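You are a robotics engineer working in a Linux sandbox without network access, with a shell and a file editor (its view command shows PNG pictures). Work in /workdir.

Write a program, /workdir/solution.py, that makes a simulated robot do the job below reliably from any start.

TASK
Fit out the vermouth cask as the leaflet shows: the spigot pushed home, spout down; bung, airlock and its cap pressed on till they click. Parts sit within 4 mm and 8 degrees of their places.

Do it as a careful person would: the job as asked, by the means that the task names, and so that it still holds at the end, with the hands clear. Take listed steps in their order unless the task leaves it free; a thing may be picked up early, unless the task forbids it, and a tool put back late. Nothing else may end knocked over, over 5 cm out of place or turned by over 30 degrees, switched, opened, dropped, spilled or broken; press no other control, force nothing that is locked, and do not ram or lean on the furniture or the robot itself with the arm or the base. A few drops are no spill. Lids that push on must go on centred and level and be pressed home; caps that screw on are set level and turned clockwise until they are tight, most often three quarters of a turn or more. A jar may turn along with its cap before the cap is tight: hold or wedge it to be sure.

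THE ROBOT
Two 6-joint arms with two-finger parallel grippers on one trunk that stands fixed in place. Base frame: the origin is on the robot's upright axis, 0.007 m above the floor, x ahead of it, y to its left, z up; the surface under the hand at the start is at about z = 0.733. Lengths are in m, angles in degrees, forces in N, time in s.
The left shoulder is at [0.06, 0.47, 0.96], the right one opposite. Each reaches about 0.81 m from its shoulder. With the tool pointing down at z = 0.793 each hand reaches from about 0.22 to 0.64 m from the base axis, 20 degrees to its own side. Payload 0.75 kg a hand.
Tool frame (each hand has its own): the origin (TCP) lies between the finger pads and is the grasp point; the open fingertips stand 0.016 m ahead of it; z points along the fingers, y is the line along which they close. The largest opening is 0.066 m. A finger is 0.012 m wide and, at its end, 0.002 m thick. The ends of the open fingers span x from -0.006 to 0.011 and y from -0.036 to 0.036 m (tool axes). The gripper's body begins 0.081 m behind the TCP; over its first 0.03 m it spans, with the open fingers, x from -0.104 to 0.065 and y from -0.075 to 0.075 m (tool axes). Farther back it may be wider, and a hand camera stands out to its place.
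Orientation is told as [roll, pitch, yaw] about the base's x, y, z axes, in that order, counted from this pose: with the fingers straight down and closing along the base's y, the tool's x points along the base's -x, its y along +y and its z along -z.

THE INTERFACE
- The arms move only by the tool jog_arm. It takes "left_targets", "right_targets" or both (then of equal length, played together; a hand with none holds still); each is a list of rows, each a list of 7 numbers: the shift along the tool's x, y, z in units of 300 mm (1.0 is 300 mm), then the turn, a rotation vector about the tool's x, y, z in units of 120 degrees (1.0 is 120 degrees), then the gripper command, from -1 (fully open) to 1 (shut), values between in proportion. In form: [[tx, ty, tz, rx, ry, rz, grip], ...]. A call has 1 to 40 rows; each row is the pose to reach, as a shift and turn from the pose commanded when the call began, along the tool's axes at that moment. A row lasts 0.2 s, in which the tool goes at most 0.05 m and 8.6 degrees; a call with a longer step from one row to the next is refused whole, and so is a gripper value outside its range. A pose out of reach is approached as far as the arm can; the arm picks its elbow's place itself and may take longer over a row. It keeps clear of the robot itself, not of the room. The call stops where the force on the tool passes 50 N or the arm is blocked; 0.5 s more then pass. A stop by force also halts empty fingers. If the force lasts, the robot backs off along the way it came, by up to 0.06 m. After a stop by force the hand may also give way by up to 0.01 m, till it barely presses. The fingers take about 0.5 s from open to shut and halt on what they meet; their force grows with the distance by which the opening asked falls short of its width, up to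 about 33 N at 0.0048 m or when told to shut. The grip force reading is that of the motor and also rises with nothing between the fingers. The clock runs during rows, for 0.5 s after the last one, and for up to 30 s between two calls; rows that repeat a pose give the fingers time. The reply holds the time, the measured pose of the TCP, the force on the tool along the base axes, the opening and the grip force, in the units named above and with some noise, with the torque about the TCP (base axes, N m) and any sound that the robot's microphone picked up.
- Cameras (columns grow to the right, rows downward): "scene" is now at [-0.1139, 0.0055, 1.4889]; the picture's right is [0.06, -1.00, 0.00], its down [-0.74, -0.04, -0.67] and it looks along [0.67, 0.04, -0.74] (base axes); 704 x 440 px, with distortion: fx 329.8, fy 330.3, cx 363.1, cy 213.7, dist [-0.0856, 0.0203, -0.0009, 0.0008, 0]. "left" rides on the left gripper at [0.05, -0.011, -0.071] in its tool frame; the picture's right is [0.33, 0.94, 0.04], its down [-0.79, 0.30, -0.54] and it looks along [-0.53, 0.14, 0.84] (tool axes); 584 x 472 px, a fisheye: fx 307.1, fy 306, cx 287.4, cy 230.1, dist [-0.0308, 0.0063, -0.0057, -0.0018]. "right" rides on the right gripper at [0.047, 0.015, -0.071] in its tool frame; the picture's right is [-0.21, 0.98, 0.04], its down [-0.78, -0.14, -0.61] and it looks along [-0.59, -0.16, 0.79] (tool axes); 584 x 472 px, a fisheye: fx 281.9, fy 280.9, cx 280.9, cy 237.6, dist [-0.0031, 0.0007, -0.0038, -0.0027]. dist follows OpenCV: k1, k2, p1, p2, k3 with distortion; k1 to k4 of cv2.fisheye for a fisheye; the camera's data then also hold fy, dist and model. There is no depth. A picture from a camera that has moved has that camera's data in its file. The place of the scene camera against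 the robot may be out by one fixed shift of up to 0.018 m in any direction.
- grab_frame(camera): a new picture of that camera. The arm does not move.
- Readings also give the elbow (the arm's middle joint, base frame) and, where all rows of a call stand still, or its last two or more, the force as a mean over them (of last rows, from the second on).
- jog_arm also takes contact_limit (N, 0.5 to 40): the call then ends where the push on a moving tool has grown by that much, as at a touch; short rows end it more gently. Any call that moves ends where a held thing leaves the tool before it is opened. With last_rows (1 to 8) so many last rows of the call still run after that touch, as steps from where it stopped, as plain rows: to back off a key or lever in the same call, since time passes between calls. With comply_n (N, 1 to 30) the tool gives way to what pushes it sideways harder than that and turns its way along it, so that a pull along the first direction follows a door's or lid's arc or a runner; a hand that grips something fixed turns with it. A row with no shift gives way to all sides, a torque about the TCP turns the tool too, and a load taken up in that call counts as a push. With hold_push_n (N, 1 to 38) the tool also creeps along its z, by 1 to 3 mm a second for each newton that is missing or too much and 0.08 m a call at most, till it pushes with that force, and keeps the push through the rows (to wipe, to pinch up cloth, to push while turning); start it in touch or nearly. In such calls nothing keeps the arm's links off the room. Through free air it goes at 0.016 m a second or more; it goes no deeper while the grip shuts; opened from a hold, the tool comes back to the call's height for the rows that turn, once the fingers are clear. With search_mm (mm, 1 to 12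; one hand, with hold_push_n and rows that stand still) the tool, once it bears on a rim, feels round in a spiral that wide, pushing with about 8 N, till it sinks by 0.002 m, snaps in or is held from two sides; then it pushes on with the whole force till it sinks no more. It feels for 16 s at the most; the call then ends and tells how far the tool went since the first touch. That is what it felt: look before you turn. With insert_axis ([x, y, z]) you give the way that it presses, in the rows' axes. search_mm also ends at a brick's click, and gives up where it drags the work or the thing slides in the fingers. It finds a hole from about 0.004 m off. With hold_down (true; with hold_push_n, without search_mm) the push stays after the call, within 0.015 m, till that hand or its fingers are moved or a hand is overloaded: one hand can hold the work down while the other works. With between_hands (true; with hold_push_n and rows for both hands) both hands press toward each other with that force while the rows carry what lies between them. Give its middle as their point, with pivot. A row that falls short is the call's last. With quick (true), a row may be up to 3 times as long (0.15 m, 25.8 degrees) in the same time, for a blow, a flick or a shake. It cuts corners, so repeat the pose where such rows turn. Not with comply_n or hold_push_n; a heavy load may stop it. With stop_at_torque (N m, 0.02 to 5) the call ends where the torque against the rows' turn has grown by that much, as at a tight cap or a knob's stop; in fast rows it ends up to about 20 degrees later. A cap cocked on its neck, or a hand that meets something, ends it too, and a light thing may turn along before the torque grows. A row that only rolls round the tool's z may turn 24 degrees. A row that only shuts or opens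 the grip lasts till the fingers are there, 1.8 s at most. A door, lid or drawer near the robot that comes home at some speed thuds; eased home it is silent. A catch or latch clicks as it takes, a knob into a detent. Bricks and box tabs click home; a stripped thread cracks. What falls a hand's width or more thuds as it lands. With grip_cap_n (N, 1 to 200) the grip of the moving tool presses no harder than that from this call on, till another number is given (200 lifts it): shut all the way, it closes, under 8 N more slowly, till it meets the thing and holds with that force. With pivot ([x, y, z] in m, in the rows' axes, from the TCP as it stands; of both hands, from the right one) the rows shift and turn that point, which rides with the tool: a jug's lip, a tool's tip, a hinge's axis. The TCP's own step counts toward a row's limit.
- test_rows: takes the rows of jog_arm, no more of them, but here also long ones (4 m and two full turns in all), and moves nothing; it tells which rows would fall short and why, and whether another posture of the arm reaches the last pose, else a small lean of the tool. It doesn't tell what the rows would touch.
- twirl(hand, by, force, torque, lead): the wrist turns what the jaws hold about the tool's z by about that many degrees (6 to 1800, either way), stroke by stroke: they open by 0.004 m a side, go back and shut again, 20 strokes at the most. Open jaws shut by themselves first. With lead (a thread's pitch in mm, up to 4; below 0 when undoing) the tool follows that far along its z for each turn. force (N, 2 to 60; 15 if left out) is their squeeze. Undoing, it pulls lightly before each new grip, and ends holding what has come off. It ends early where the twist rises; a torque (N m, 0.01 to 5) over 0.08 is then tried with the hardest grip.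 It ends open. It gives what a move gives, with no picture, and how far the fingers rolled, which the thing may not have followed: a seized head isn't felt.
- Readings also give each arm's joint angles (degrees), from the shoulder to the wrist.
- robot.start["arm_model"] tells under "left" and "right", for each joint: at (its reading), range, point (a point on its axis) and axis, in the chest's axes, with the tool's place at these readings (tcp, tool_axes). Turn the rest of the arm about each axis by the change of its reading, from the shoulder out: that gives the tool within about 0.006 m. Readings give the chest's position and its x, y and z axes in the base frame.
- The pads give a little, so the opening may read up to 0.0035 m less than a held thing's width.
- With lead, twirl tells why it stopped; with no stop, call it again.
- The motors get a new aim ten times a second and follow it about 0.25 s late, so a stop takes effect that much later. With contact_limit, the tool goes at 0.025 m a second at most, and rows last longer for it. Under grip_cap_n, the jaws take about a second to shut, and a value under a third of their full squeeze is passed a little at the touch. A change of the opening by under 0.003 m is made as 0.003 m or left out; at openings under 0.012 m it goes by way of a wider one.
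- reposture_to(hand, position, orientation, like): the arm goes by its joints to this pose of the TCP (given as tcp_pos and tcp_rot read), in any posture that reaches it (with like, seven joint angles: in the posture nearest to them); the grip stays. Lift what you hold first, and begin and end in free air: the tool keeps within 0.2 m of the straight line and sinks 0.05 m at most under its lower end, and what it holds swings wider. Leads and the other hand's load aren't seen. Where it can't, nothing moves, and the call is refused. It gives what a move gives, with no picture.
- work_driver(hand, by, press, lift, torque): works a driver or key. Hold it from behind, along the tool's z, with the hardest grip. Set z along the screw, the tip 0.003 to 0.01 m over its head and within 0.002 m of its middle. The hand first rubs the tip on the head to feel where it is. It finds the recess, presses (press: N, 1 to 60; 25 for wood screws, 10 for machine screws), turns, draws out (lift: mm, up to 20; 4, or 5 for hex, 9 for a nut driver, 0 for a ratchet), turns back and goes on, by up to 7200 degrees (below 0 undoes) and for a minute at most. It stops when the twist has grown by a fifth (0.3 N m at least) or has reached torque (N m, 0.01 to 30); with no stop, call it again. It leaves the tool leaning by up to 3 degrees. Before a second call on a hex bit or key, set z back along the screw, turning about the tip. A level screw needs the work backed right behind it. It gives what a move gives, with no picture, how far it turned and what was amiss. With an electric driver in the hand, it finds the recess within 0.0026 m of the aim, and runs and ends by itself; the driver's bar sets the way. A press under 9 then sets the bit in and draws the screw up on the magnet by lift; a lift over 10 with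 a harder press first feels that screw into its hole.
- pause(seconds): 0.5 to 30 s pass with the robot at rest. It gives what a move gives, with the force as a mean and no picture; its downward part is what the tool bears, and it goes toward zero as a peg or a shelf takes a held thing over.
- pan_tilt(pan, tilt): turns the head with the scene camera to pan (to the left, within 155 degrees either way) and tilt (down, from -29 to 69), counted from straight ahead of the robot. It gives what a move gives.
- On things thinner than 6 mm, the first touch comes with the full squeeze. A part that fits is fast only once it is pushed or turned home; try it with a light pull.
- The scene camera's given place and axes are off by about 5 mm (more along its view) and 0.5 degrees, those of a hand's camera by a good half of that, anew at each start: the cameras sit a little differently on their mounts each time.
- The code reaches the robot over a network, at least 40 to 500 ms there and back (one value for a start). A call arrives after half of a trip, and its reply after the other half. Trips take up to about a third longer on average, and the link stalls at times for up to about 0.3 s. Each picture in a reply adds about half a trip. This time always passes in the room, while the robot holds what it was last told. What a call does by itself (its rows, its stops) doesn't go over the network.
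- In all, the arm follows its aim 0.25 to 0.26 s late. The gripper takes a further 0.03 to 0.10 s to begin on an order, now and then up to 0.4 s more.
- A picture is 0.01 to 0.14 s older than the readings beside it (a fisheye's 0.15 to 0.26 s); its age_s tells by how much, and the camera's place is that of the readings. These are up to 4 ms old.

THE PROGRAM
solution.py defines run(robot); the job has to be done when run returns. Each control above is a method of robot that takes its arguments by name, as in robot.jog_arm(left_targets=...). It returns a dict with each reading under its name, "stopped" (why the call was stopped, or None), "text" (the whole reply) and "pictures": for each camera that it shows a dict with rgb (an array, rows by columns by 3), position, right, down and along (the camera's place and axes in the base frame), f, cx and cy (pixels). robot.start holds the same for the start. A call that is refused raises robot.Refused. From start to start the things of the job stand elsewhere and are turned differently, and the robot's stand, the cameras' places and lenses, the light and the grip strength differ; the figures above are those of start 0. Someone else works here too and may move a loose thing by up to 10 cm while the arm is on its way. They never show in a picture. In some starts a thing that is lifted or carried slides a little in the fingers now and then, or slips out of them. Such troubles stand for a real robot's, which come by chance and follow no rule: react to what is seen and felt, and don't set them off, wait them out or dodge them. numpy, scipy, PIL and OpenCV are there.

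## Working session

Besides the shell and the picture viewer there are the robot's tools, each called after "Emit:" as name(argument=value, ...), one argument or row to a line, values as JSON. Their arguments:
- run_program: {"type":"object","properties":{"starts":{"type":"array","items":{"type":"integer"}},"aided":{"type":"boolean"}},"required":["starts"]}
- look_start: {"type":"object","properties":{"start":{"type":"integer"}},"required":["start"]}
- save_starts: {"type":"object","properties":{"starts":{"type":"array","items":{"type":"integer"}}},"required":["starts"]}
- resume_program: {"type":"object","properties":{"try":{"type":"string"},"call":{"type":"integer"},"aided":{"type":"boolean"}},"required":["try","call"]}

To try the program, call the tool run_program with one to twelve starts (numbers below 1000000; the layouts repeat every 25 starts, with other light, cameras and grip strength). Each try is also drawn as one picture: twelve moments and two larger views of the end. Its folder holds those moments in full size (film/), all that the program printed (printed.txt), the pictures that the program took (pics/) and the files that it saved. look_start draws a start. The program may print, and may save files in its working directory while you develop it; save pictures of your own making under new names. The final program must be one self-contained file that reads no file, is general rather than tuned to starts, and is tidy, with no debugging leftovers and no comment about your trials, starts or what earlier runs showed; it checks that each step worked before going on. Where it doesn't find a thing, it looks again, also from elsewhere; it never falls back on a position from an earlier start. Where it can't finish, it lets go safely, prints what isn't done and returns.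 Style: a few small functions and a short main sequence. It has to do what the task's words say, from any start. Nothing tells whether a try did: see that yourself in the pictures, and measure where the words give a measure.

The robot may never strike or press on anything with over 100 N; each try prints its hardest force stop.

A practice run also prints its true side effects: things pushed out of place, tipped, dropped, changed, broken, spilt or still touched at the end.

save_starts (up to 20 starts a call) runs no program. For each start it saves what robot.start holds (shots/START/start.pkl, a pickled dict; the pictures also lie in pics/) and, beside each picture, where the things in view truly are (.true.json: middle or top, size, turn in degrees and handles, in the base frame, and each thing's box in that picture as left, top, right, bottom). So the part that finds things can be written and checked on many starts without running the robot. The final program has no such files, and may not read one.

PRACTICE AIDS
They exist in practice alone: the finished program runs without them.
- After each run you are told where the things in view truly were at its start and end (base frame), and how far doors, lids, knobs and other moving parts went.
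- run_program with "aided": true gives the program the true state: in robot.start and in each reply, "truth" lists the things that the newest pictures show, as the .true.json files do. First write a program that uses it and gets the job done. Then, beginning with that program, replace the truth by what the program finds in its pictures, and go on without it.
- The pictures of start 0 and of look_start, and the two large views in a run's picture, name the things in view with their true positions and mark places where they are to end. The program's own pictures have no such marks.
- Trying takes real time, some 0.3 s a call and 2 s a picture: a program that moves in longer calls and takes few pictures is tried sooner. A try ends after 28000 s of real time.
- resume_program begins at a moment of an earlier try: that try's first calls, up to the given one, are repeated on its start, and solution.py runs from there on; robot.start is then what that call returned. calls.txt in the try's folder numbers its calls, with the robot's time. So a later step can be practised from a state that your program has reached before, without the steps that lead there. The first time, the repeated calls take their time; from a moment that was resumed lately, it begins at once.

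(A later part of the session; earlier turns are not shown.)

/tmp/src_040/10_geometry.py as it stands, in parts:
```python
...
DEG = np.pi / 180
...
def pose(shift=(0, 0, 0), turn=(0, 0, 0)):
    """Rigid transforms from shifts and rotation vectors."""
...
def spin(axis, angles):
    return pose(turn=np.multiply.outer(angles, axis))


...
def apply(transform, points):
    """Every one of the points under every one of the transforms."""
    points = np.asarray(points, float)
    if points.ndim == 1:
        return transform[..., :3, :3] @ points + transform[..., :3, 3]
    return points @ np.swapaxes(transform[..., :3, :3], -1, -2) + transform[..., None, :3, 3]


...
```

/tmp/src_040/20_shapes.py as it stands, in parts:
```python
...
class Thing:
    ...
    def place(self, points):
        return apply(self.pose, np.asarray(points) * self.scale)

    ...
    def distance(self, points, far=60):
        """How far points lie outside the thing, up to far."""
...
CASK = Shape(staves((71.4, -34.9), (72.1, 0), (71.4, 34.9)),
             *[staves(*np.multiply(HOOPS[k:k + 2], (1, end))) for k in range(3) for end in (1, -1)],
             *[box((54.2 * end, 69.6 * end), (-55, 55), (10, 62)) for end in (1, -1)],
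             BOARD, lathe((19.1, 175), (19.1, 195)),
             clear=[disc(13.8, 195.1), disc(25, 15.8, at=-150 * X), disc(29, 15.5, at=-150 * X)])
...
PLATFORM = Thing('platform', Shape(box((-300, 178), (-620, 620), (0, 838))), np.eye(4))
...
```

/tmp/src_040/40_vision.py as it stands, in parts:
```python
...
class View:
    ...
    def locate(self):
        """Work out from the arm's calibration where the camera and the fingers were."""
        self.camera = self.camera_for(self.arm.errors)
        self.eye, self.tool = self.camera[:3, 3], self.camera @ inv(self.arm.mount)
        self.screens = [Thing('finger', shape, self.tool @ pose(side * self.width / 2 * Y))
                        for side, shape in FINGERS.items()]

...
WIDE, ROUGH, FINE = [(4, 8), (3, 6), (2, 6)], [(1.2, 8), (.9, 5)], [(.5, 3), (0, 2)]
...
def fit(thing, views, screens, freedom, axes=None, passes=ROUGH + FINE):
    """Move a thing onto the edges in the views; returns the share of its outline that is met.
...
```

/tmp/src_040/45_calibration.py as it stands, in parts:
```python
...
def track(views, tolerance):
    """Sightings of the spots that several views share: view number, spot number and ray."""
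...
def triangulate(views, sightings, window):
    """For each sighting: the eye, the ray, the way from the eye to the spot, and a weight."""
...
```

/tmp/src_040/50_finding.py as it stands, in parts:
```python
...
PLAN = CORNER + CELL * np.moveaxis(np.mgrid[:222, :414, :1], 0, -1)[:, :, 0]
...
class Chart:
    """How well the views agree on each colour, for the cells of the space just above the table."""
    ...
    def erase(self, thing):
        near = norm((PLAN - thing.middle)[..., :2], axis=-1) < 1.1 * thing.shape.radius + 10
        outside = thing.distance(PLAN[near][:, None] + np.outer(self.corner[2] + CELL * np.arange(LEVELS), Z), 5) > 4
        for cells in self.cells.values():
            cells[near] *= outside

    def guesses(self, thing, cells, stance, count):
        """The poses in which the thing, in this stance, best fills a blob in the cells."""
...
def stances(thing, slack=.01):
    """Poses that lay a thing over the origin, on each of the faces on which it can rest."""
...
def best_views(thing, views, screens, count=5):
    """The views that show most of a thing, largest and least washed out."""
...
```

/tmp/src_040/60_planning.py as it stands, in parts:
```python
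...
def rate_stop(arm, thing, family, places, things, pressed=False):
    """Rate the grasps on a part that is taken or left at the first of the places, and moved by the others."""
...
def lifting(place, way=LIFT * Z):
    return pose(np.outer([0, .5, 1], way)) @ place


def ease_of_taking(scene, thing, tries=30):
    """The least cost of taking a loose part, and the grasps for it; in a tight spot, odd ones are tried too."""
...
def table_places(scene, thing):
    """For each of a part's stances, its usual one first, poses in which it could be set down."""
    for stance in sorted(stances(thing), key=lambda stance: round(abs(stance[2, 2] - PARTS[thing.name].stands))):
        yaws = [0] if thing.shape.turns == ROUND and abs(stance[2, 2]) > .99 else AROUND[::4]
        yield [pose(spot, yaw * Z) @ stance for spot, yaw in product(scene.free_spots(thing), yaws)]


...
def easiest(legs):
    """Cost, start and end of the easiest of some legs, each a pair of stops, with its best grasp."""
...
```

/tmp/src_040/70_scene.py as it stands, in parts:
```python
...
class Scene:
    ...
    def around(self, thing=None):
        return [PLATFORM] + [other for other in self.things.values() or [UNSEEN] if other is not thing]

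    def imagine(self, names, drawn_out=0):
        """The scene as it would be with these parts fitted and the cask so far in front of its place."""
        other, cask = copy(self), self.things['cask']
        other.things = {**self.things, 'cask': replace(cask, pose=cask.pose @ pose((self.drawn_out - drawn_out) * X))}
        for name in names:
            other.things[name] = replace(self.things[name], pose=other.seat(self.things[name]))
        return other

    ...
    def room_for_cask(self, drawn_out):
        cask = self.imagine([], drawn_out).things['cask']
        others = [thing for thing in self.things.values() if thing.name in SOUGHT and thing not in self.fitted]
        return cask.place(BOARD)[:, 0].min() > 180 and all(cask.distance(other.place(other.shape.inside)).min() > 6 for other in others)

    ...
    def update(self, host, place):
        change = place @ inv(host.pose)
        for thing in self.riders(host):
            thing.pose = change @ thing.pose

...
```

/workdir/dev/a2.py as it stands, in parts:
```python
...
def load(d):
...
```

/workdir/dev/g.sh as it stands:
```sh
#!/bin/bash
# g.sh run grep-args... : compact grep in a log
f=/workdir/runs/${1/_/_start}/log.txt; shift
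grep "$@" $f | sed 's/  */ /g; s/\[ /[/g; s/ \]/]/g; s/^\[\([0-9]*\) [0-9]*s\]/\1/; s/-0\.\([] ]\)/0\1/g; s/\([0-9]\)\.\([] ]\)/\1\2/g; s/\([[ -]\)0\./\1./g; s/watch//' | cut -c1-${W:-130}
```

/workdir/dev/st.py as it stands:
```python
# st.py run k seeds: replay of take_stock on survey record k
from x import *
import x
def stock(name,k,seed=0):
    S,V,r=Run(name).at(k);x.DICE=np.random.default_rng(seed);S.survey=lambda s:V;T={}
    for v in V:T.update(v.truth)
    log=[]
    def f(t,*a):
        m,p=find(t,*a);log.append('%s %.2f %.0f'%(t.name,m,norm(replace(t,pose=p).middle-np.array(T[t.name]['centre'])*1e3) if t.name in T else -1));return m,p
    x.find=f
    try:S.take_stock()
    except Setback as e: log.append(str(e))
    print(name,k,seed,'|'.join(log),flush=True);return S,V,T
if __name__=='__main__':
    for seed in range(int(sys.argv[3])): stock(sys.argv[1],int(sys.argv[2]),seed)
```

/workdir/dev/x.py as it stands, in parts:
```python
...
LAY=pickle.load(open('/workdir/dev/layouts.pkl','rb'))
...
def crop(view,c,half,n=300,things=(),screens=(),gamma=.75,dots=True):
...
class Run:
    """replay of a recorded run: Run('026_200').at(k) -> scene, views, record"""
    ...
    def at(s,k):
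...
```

View /workdir/dev/v.jpg

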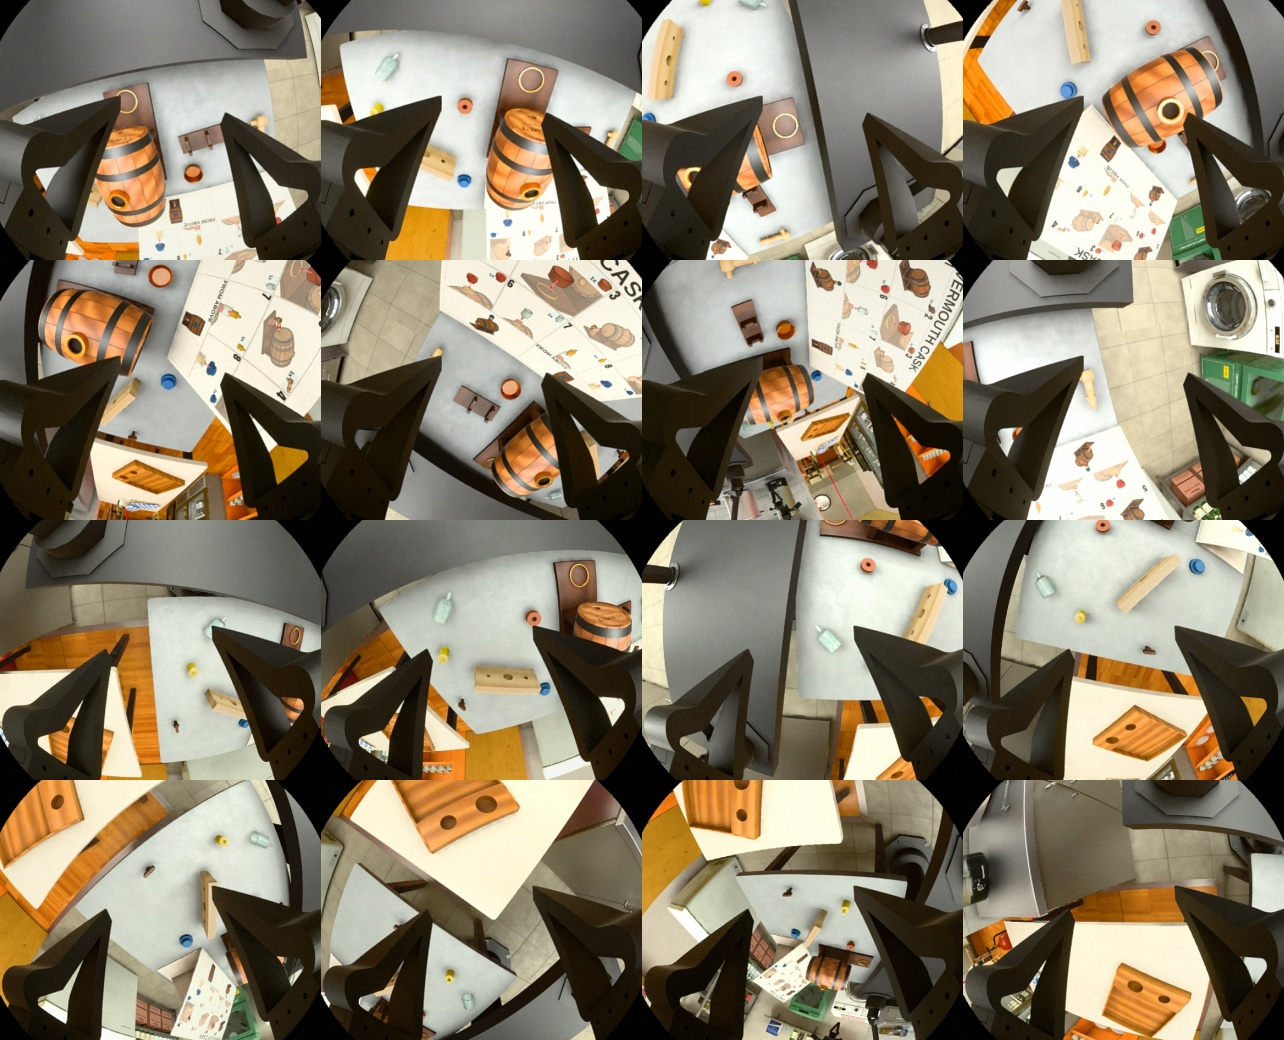

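View /workdir/dev/v2.jpg

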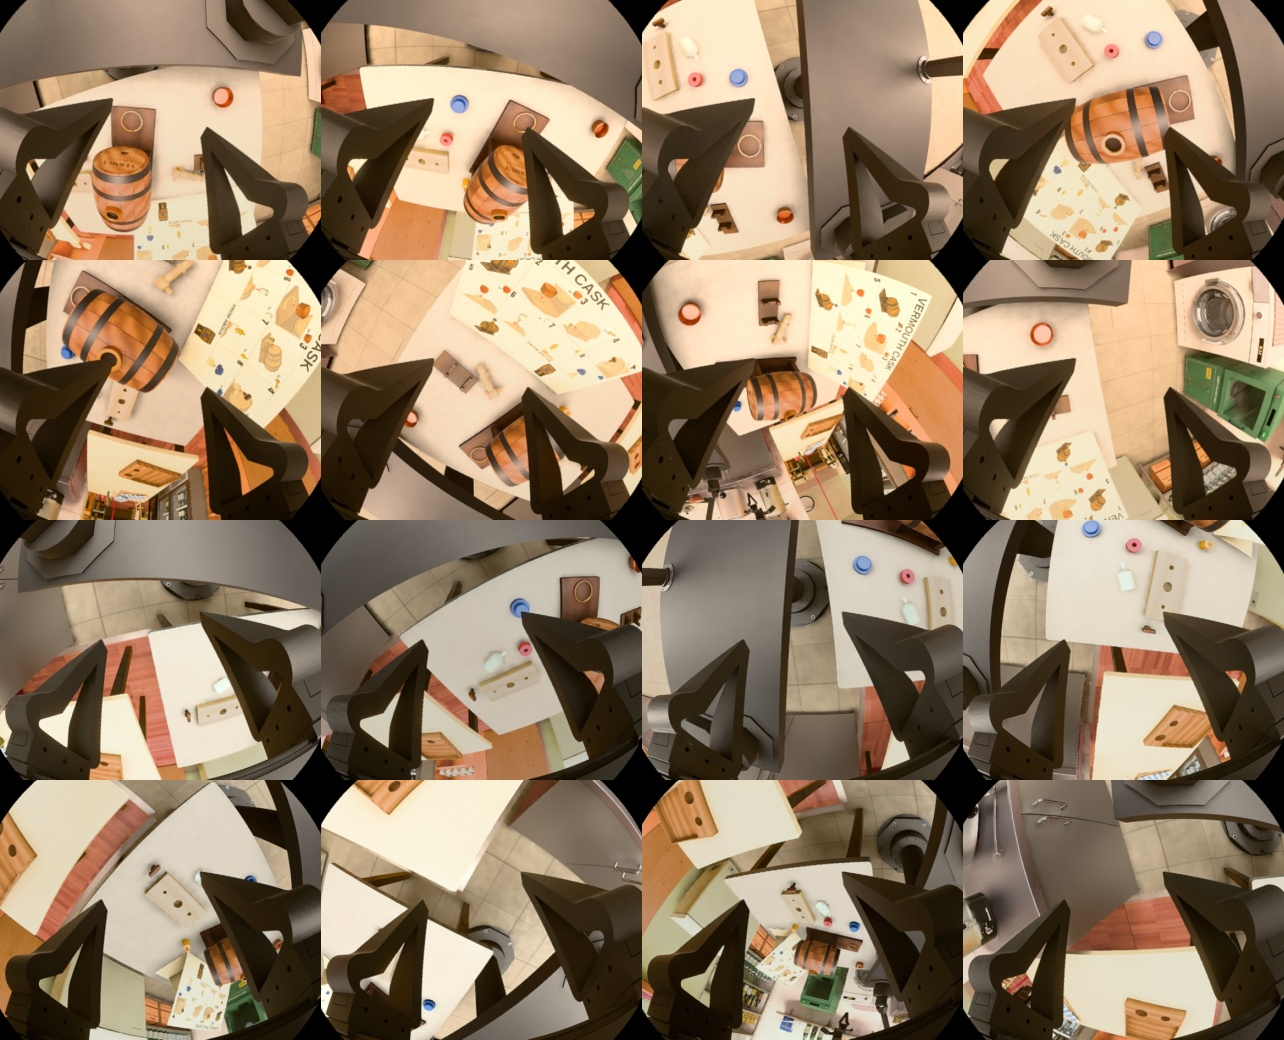

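```bash
cd /workdir/dev; cat > fb.py <<'EOF'
# finding benchmark helpers: CASES = [(run, survey record)], case(run,k) -> scene (calibrated, as after the stock), views, truth
from x import *
import x
def all_cases():
    out=[]
    for d in sorted(glob.glob('/workdir/runs/*/rec.pkl')):
        R=Run(d.split('/')[-2])
        ks=[k for k,r in enumerate(R.rec) if r['kind']=='survey']
        if len(R.rec)>1 and 'cask' in R.rec[1]['things']: out+=[(R.name,k) for k in ks]
    return out
def case(name,k=0):
    R=Run(name);S,V,r=R.at(k);S2=R.at(k+1)[0];T={}
    for a,b in zip(S.arms,S2.arms): a.errors=b.errors
    for v in V: v.locate();T.update(v.truth)
    S2.arms=S.arms
    return S2,V,T
def chart_of(S,V):
    cask=S.things['cask'];return x.Chart(V,cask.pose[2,3],[PLATFORM,cask,S.things['leaflet'],*S.fitted])
if __name__=='__main__':
    C=all_cases();pickle.dump(C,open('cases.pkl','wb'));print(len(C),sum(k==0 for _,k in C),len({n[4:] for n,k in C}))
    rows=[]
    for n in('041_513','041_521'):
        S,V,T=case(n);c=chart_of(S,V)
        rows.append(np.hstack([c.cells['table'][...,0],c.cells['wood'][...,3],c.cells['clear'][...,6]]))
        rows.append(np.hstack([c.cells['shade'][...,0],c.cells['any'][...,3],c.cells['any'][...,6]]))
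    cv2.imwrite('v.jpg',(np.vstack(rows)*255).clip(0,255))
EOF
python3 fb.py
```

```text
170 52 49[ WARN:0@2.785] global loadsave.cpp:1063 imwrite_ Unsupported depth image for selected encoder is fallbacked to CV_8U.
```

View /workdir/dev/v.jpg

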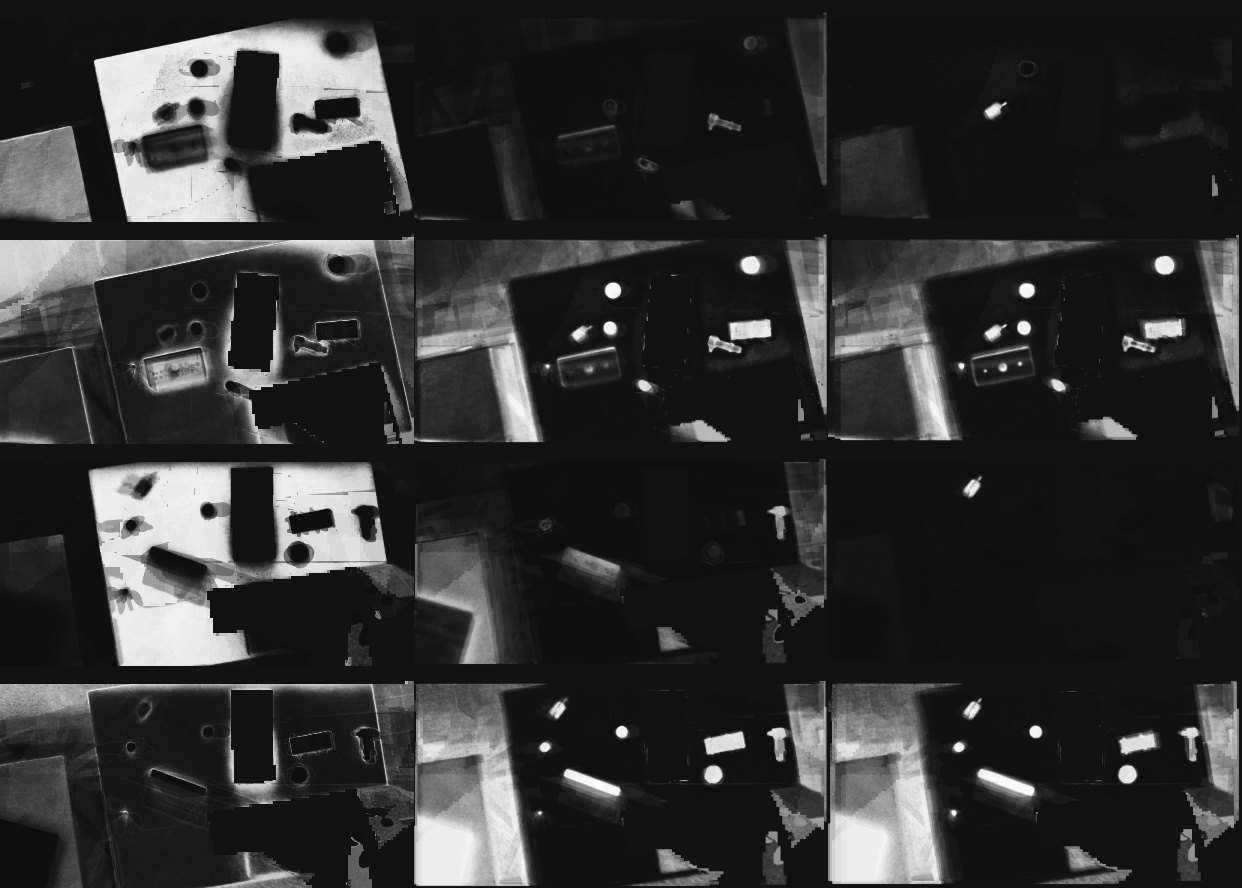

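```bash
cd /workdir/dev; cat > f1.py <<'EOF'
from fb import *
from multiprocessing import Pool
def one(c):
    S,V,T=case(*c);ch=chart_of(S,V);return c,ch.cells['table'][...,0].astype(np.float16),ch.cells['shade'][...,0].astype(np.float16),S.things['cask'].pose,S.things['cask'].scale,T
if __name__=='__main__':
    C=[c for c in pickle.load(open('cases.pkl','rb')) if c[1]==0]
    pickle.dump(Pool(2).map(one,C),open('/tmp/tables.pkl','wb'))
EOF
time python3 f1.py
cat > f2.py <<'EOF'
from fb import *
ims=[]
for c,t,sh,P,k,T in pickle.load(open('/tmp/tables.pkl','rb')):
    cask=Thing('cask',CASK,P,k);t=t.astype(np.float32)
    near=cask.distance(PLAN+P[2,3]*Z)<40
    labels=ndimage.label(ndimage.binary_opening(t>.5,iterations=3))[0]
    m=np.isin(labels,labels[near])&(labels>0)
    E=ConvexHull(PLAN[m][:,:2]).equations;d=-(PLAN[...,:2]@E[:,:2].T+E[:,2]).max(-1)
    im=np.dstack([t*255]*3).astype(np.uint8);im[np.abs(d)<5]=(0,0,255)
    ms=min(-(np.array(v['centre'][:2])*1e3@E[:,:2].T+E[:,2]).max() for n,v in T.items() if n and n!='leaflet') if T else 0
    im=cv2.resize(im,None,fx=.5,fy=.5,interpolation=cv2.INTER_AREA);cv2.putText(im,'%s %.0f'%(c[0][4:],ms),(2,12),0,.4,(0,255,255));ims.append(im)
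ims+=[ims[0]*0]*(-len(ims)%6)
cv2.imwrite('v.jpg',np.vstack([np.hstack(ims[i:i+6]) for i in range(0,len(ims),6)]))
EOF
python3 f2.py
```

```text
real	0m27.690s
user	0m47.459s
sys	0m2.724s
```

View /workdir/dev/v.jpg

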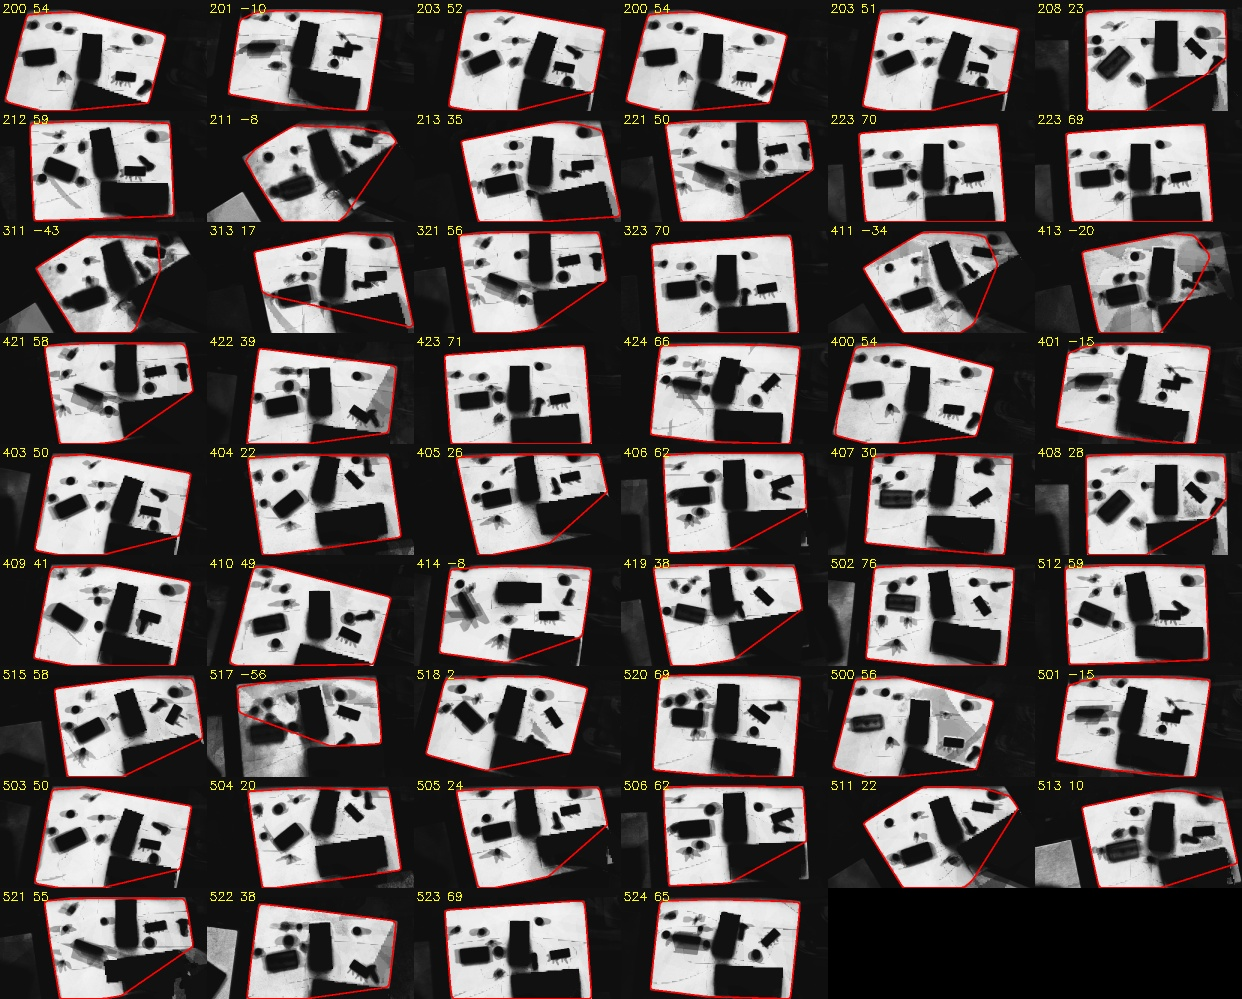

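```bash
cd /workdir/dev; cat > f3.py <<'EOF'
from fb import *
import x
for name in('041_523','037_423'):
  S,V,T=case(name);t=S.things['spigot'];print(name,'pose z row',t.pose[2,:3],[s[2,:3].round(2) for s in stances(t)])
  later=S.imagine(['cup'])
  print(' later',ease_of_taking(later,t,1)[0],ease_of_taking(later,t,30)[0])
  for way in range(0,91,15):
    I=S.imagine([],way);c,fam=ease_of_taking(I,t,3);c2,fam=ease_of_taking(I,t,30)
    res=[]
    things=I.around(t);starts=[rate_stop(a,t,fam,lifting(t.pose),things) for a in S.arms]
    if c2<np.inf and way in(15,30):
      for pl in table_places(later,t):
        res.append(easiest((s,rate_stop(s.arm,t,fam,lifting(p),things+later.around(t))) for s,p in product(starts,pl))[0])
    print(' ',way,S.room_for_cask(way),'%.1f %.1f'%(c,c2),np.round(res,1))
EOF
time python3 f3.py; dev=1; ./g.sh 037_423 END; ./g.sh 036_323 END
```

```text
041_523 pose z row [-1.  0.  0.] [array([-0.,  1.,  0.]), array([ 0., -1.,  0.]), array([-1.,  0.,  0.]), array([-0.8,  0.6,  0.1]), array([-0.8, -0.6,  0.1]), array([ 1. , -0. ,  0.3]), array([-0., -0.,  1.])]
 later inf 3.594960531959583
  0 True 3.5 3.4 []
  15 True 3.7 3.8 [inf inf 7.4 inf 6.2 inf inf]
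  30 True inf 5.5 [inf inf 8.2 inf 7.9 inf inf]
  45 True 4.0 4.0 []
  60 True 2.7 2.7 []
  75 True 2.4 2.4 []
  90 True 2.2 2.2 []
037_423 pose z row [-0.  1.  0.] [array([-0.,  1.,  0.]), array([ 0., -1.,  0.]), array([-1., -0.,  0.]), array([-0.8, -0.6,  0.1]), array([-0.8,  0.6,  0.1]), array([ 1. , -0. ,  0.3]), array([-0., -0.,  1.])]
 later 6.91960471950604 3.505484816578209
  0 True 3.8 2.8 []
  15 True 3.5 3.5 [6.1 inf inf inf inf inf 8.2]
  30 True 2.8 2.8 [4.8 inf inf inf inf inf 7.8]
  45 True 2.6 2.6 []
  60 True 2.5 2.5 []
  75 True 2.4 2.4 []
  90 True 1.8 1.8 []
1020 END spiL _ airR _ cupR > spiL > spiL hanR > bunR > ! airR > floR > capL > hanL ! spiL ! ! ! ! ! ! ! ! ! ! ! fitted 6
726 END spiL _ casL airR ! cupR > spiL > spiL hanR > bunR ! bunR ! bunR ! bunR ! bunR ! bunR ! bunR ! fitted 3
real	0m36.334s
user	0m36.035s
sys	0m0.288s
```

```bash
cd /workdir/dev; cat > f4.py <<'EOF'
from fb import *
import x
S,V,T=case('041_521');ch=chart_of(S,V);t=S.things['airlock'];known=[o for o in S.around(t) if o.name!='table']
for o in known[3:]: ch.erase(o)
ims=[]
for st in stances(t,1):
    for g in ch.guesses(t,ch.cells['clear'],st,1):
        o=replace(t,pose=g);bv=best_views(o,V,known);m=fit(o,bv,known,(5,5,2.5,6,6,15),pose(o.middle));print(st[2,:3],o.middle,'%.2f %.2f'%(m,ch.at('clear',o.place(t.shape.inside)).mean()))
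        if abs(st[2,2])<.1: ims.append(np.hstack([crop(v,o.middle,50,240,[o],known,1) for v in bv]));print([round(fit(replace(o),[v],known,(0,0,0,0,0,0),passes=FINE[1:]),2) for v in bv])
ims.append(np.hstack([crop(v,o.middle,50,240,[],known,1) for v in bv]))
cv2.imwrite('v.jpg',np.vstack(ims))
EOF
time python3 f4.py
```

```text
[-0.9  0.4  0. ] [ 239.7 -133.4  760.7] 0.11 0.16
[np.float64(0.12), np.float64(0.1), np.float64(0.12), np.float64(0.08), np.float64(0.09)]
[-0.9  0.4  0. ] [ 248.8 -145.   761. ] 0.10 0.15
[np.float64(0.13), np.float64(0.09), np.float64(0.1), np.float64(0.09), np.float64(0.07)]
[ 0.  0. -1.] [ 240.8 -137.   776. ] 0.14 0.19
[ 0.  0. -1.] [ 243.2 -135.1  776.4] 0.15 0.18
[-0. -0.  1.] [ 276.7 -162.5  776.6] 0.21 0.16
[-0. -0.  1.] [ 278.5 -163.   776.5] 0.21 0.16
real	0m2.218s
user	0m2.046s
sys	0m0.203s
```

View /workdir/dev/v.jpg

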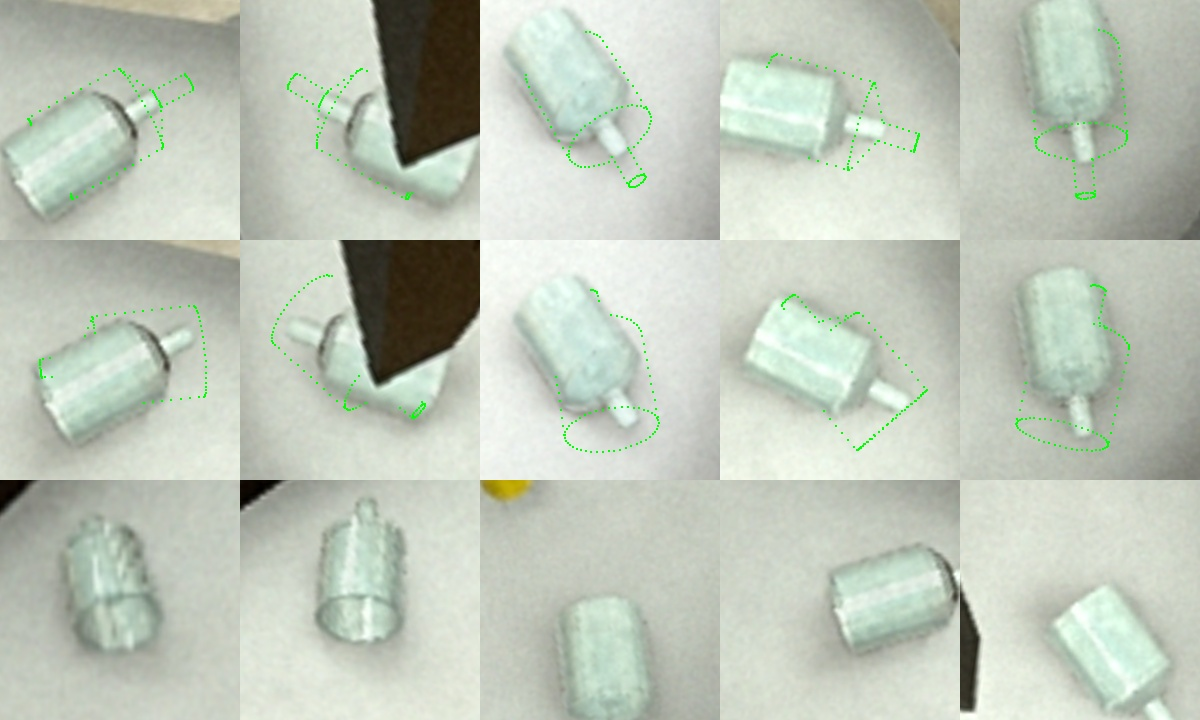

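```bash
cd /workdir; W=600 dev/g.sh 041_521 -E "STOCK" | head -2; cd dev; time python3 st.py 041_521 0 1
```

```text
60 STOCK#1 cask [342 177 841] z1.00; leaflet [615 277 886] z1.00; table [500 0 718] z1.00; block [478 -47 782] z0.00; rest [360 351 762] z1.00; cup [453 317 754] z1.00; spigot [364 504 755] z0.02; handle [569 -204 763] z1.00; bung [326 42 755] z1.00; float [372 -189 768] z1.00; cap [262 -148 766] z0.18; airlock [395 -534 761] z-.08; missing []
275 STOCK#47 airlock [392 -533 761] z-.08; missing []
041_521 0 0 block 0.70 4|rest 0.68 5|cup 0.80 5|spigot 0.55 6|handle 0.76 4|bung 0.83 5|float 0.71 4|cap 0.34 398|airlock 0.39 540
real	1m22.890s
user	1m26.571s
sys	0m4.365s
```

```bash
cd /workdir/dev; cat > f5.py <<'EOF'
from fb import *
import x
from multiprocessing import Pool
def one(c):
    S,V,T=case(*c);cask=S.things['cask'];L=S.things['leaflet']
    sightings=track(V,.012);eyes,_,ways,w=triangulate(V,sightings,.003);spots=(eyes+ways)[w>.8]
    m=fit(replace(L),V,[cask],(0,)*6,passes=FINE[1:])
    return c,spots,m,L.scale,L.middle,T.get('leaflet')
if __name__=='__main__':
    C=[c for c in pickle.load(open('cases.pkl','rb')) if c[1]==0]
    R=Pool(2).map(one,C);pickle.dump(R,open('/tmp/leaf.pkl','wb'))
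    for c,sp,m,k,mid,t in sorted(R,key=lambda r:int(r[0][0][4:])%25):
        n=int(c[0][4:])%25;t=t or (LAY[n]['truth'].get('leaflet') if n in LAY and LAY[n].get('truth') else None)
        print(c[0][4:],'%.2f k%.2f'%(m,k),*(['k*%.2f d%.0f'%(t['size'][0]/.424,norm((np.array(t['centre'])*1e3-mid)[:2]))] if t else []),end=' | ')
EOF
time python3 f5.py
```

```text
200 0.78 k1.00 k*1.00 d17 | 200 0.77 k1.00 k*1.00 d17 | 400 0.77 k1.00 k*1.00 d17 | 500 0.71 k1.00 k*1.00 d17 | 201 0.79 k0.96 k*0.96 d18 | 401 0.80 k0.96 k*0.96 d18 | 501 0.78 k0.96 k*0.96 d18 | 502 0.71 k0.95 k*0.99 d20 | 203 0.68 k0.95 k*0.95 d13 | 203 0.68 k0.95 k*0.95 d13 | 403 0.75 k0.95 k*0.95 d13 | 503 0.81 k0.95 k*0.95 d13 | 404 0.86 k0.96 k*0.96 d15 | 504 0.84 k0.96 k*0.96 d15 | 405 0.79 k0.96 k*0.96 d26 | 505 0.78 k0.96 k*0.96 d25 | 406 0.62 k1.06 k*1.06 d28 | 506 0.76 k1.06 k*1.06 d28 | 407 0.78 k0.94 k*0.94 d21 | 208 0.74 k0.98 k*0.98 d20 | 408 0.63 k0.98 k*0.98 d19 | 409 0.79 k0.97 k*0.97 d17 | 410 0.75 k1.02 k*1.01 d28 | 211 0.62 k1.02 k*1.02 d24 | 311 0.57 k1.02 k*1.02 d24 | 411 0.78 k1.02 k*1.02 d24 | 511 0.71 k1.02 k*1.02 d24 | 212 0.77 k0.93 k*0.93 d22 | 512 0.81 k0.93 k*0.93 d22 | 213 0.73 k0.94 k*0.94 d14 | 313 0.78 k0.94 k*0.94 d14 | 413 0.66 k0.94 k*0.94 d15 | 513 0.72 k0.94 k*0.94 d14 | 414 0.76 k0.97 k*0.96 d16 | 515 0.75 k1.05 k*1.05 d17 | 517 0.66 k1.05 k*1.05 d22 | 518 0.73 k1.06 k*1.06 d22 | 419 0.72 k1.05 k*1.05 d23 | 520 0.64 k0.92 k*0.92 d25 | 221 0.68 k1.07 k*1.07 d28 | 321 0.80 k1.07 k*1.07 d28 | 421 0.79 k1.07 k*1.07 d28 | 521 0.42 k1.06 k*1.07 d100 | 422 0.58 k1.07 k*1.07 d20 | 522 0.74 k1.07 k*1.07 d20 | 223 0.74 k0.95 k*0.95 d19 | 223 0.74 k0.95 k*0.95 d19 | 323 0.77 k0.95 k*0.95 d19 | 423 0.80 k0.95 k*0.95 d19 | 523 0.83 k0.95 k*0.95 d19 | 424 0.79 k0.94 k*0.94 d16 | 524 0.81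 k0.94 k*0.94 d16 | 
real	1m4.992s
user	1m49.160s
sys	0m13.512s
```

```bash
cd /workdir/dev; cat > f6.py <<'EOF'
from fb import *
out=[]
for c,spots,m,k,mid,t in pickle.load(open('/tmp/leaf.pkl','rb')):
    S=Run(c[0]).at(1)[0];cask=S.things['cask'];L=S.things['leaflet'];level=cask.pose[2,3]
    if c[0]=='041_521': L=Run('037_421').at(1)[0].things['leaflet']
    spots = spots[(np.abs(spots - [650, 100, level + 150]) < [400, 700, 140]).all(1) & (cask.distance(spots) > 10)]
    turns = pose(level * Z) @ spin(Z, np.arange(-180, 0) * DEG)
    across, back, up = np.moveaxis(apply(inv(turns), spots), -1, 0)
    feet = back - up * np.tan(30 * DEG)
    counts = np.array([np.histogram(row, np.arange(0, 1200, 8))[0] for row in feet])
    turn, foot = np.unravel_index(counts.argmax(), counts.shape)
    a=across[turn, feet[turn] // 8 == foot];true=apply(inv(turns[turn]),L.pose[:3,3])
    out.append('%s %d %.0f'%(c[0][4:],len(a),np.percentile(a,[2,98]).mean()-true[0]))
    if c[0]=='041_521': print(np.percentile(a,[0,2,10,90,98,100])-true[0],8*foot+6-true[1])
print(' | '.join(out))
EOF
time python3 f6.py
```

```text
[-200.3 -154.3 -104.4  161.2  296.8  883.7] 1.9995283088843507
200 388 31 | 201 708 -2 | 203 402 11 | 200 422 12 | 203 402 27 | 208 767 7 | 212 778 -1 | 211 248 16 | 213 554 1 | 221 365 242 | 223 691 -3 | 223 722 -1 | 311 295 37 | 313 675 -0 | 321 650 14 | 323 802 -3 | 411 392 -4 | 413 258 10 | 421 657 23 | 422 268 11 | 423 540 6 | 424 952 -1 | 400 636 19 | 401 869 -0 | 403 488 14 | 404 729 9 | 405 634 -4 | 406 704 5 | 407 914 -2 | 408 750 16 | 409 714 0 | 410 399 3 | 414 1027 6 | 419 945 -8 | 502 717 9 | 512 1028 -1 | 515 801 7 | 517 734 8 | 518 718 -2 | 520 574 2 | 500 541 18 | 501 779 -3 | 503 474 21 | 504 728 4 | 505 719 -6 | 506 895 10 | 511 279 12 | 513 626 -14 |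 521 495 71 | 522 269 6 | 523 578 9 | 524 1101 -1
real	0m1.441s
user	0m1.390s
sys	0m0.048s
```

```bash
cd /workdir/dev; sed -i 's/near=cask.distance(PLAN+P\[2,3\]\*Z)<40/near=norm((PLAN-cask.middle)[...,:2],axis=2)<250/; s/t>.5,iterations=3/t>.22,iterations=3/' f2.py; python3 f2.py
```

```text
(no output)
```

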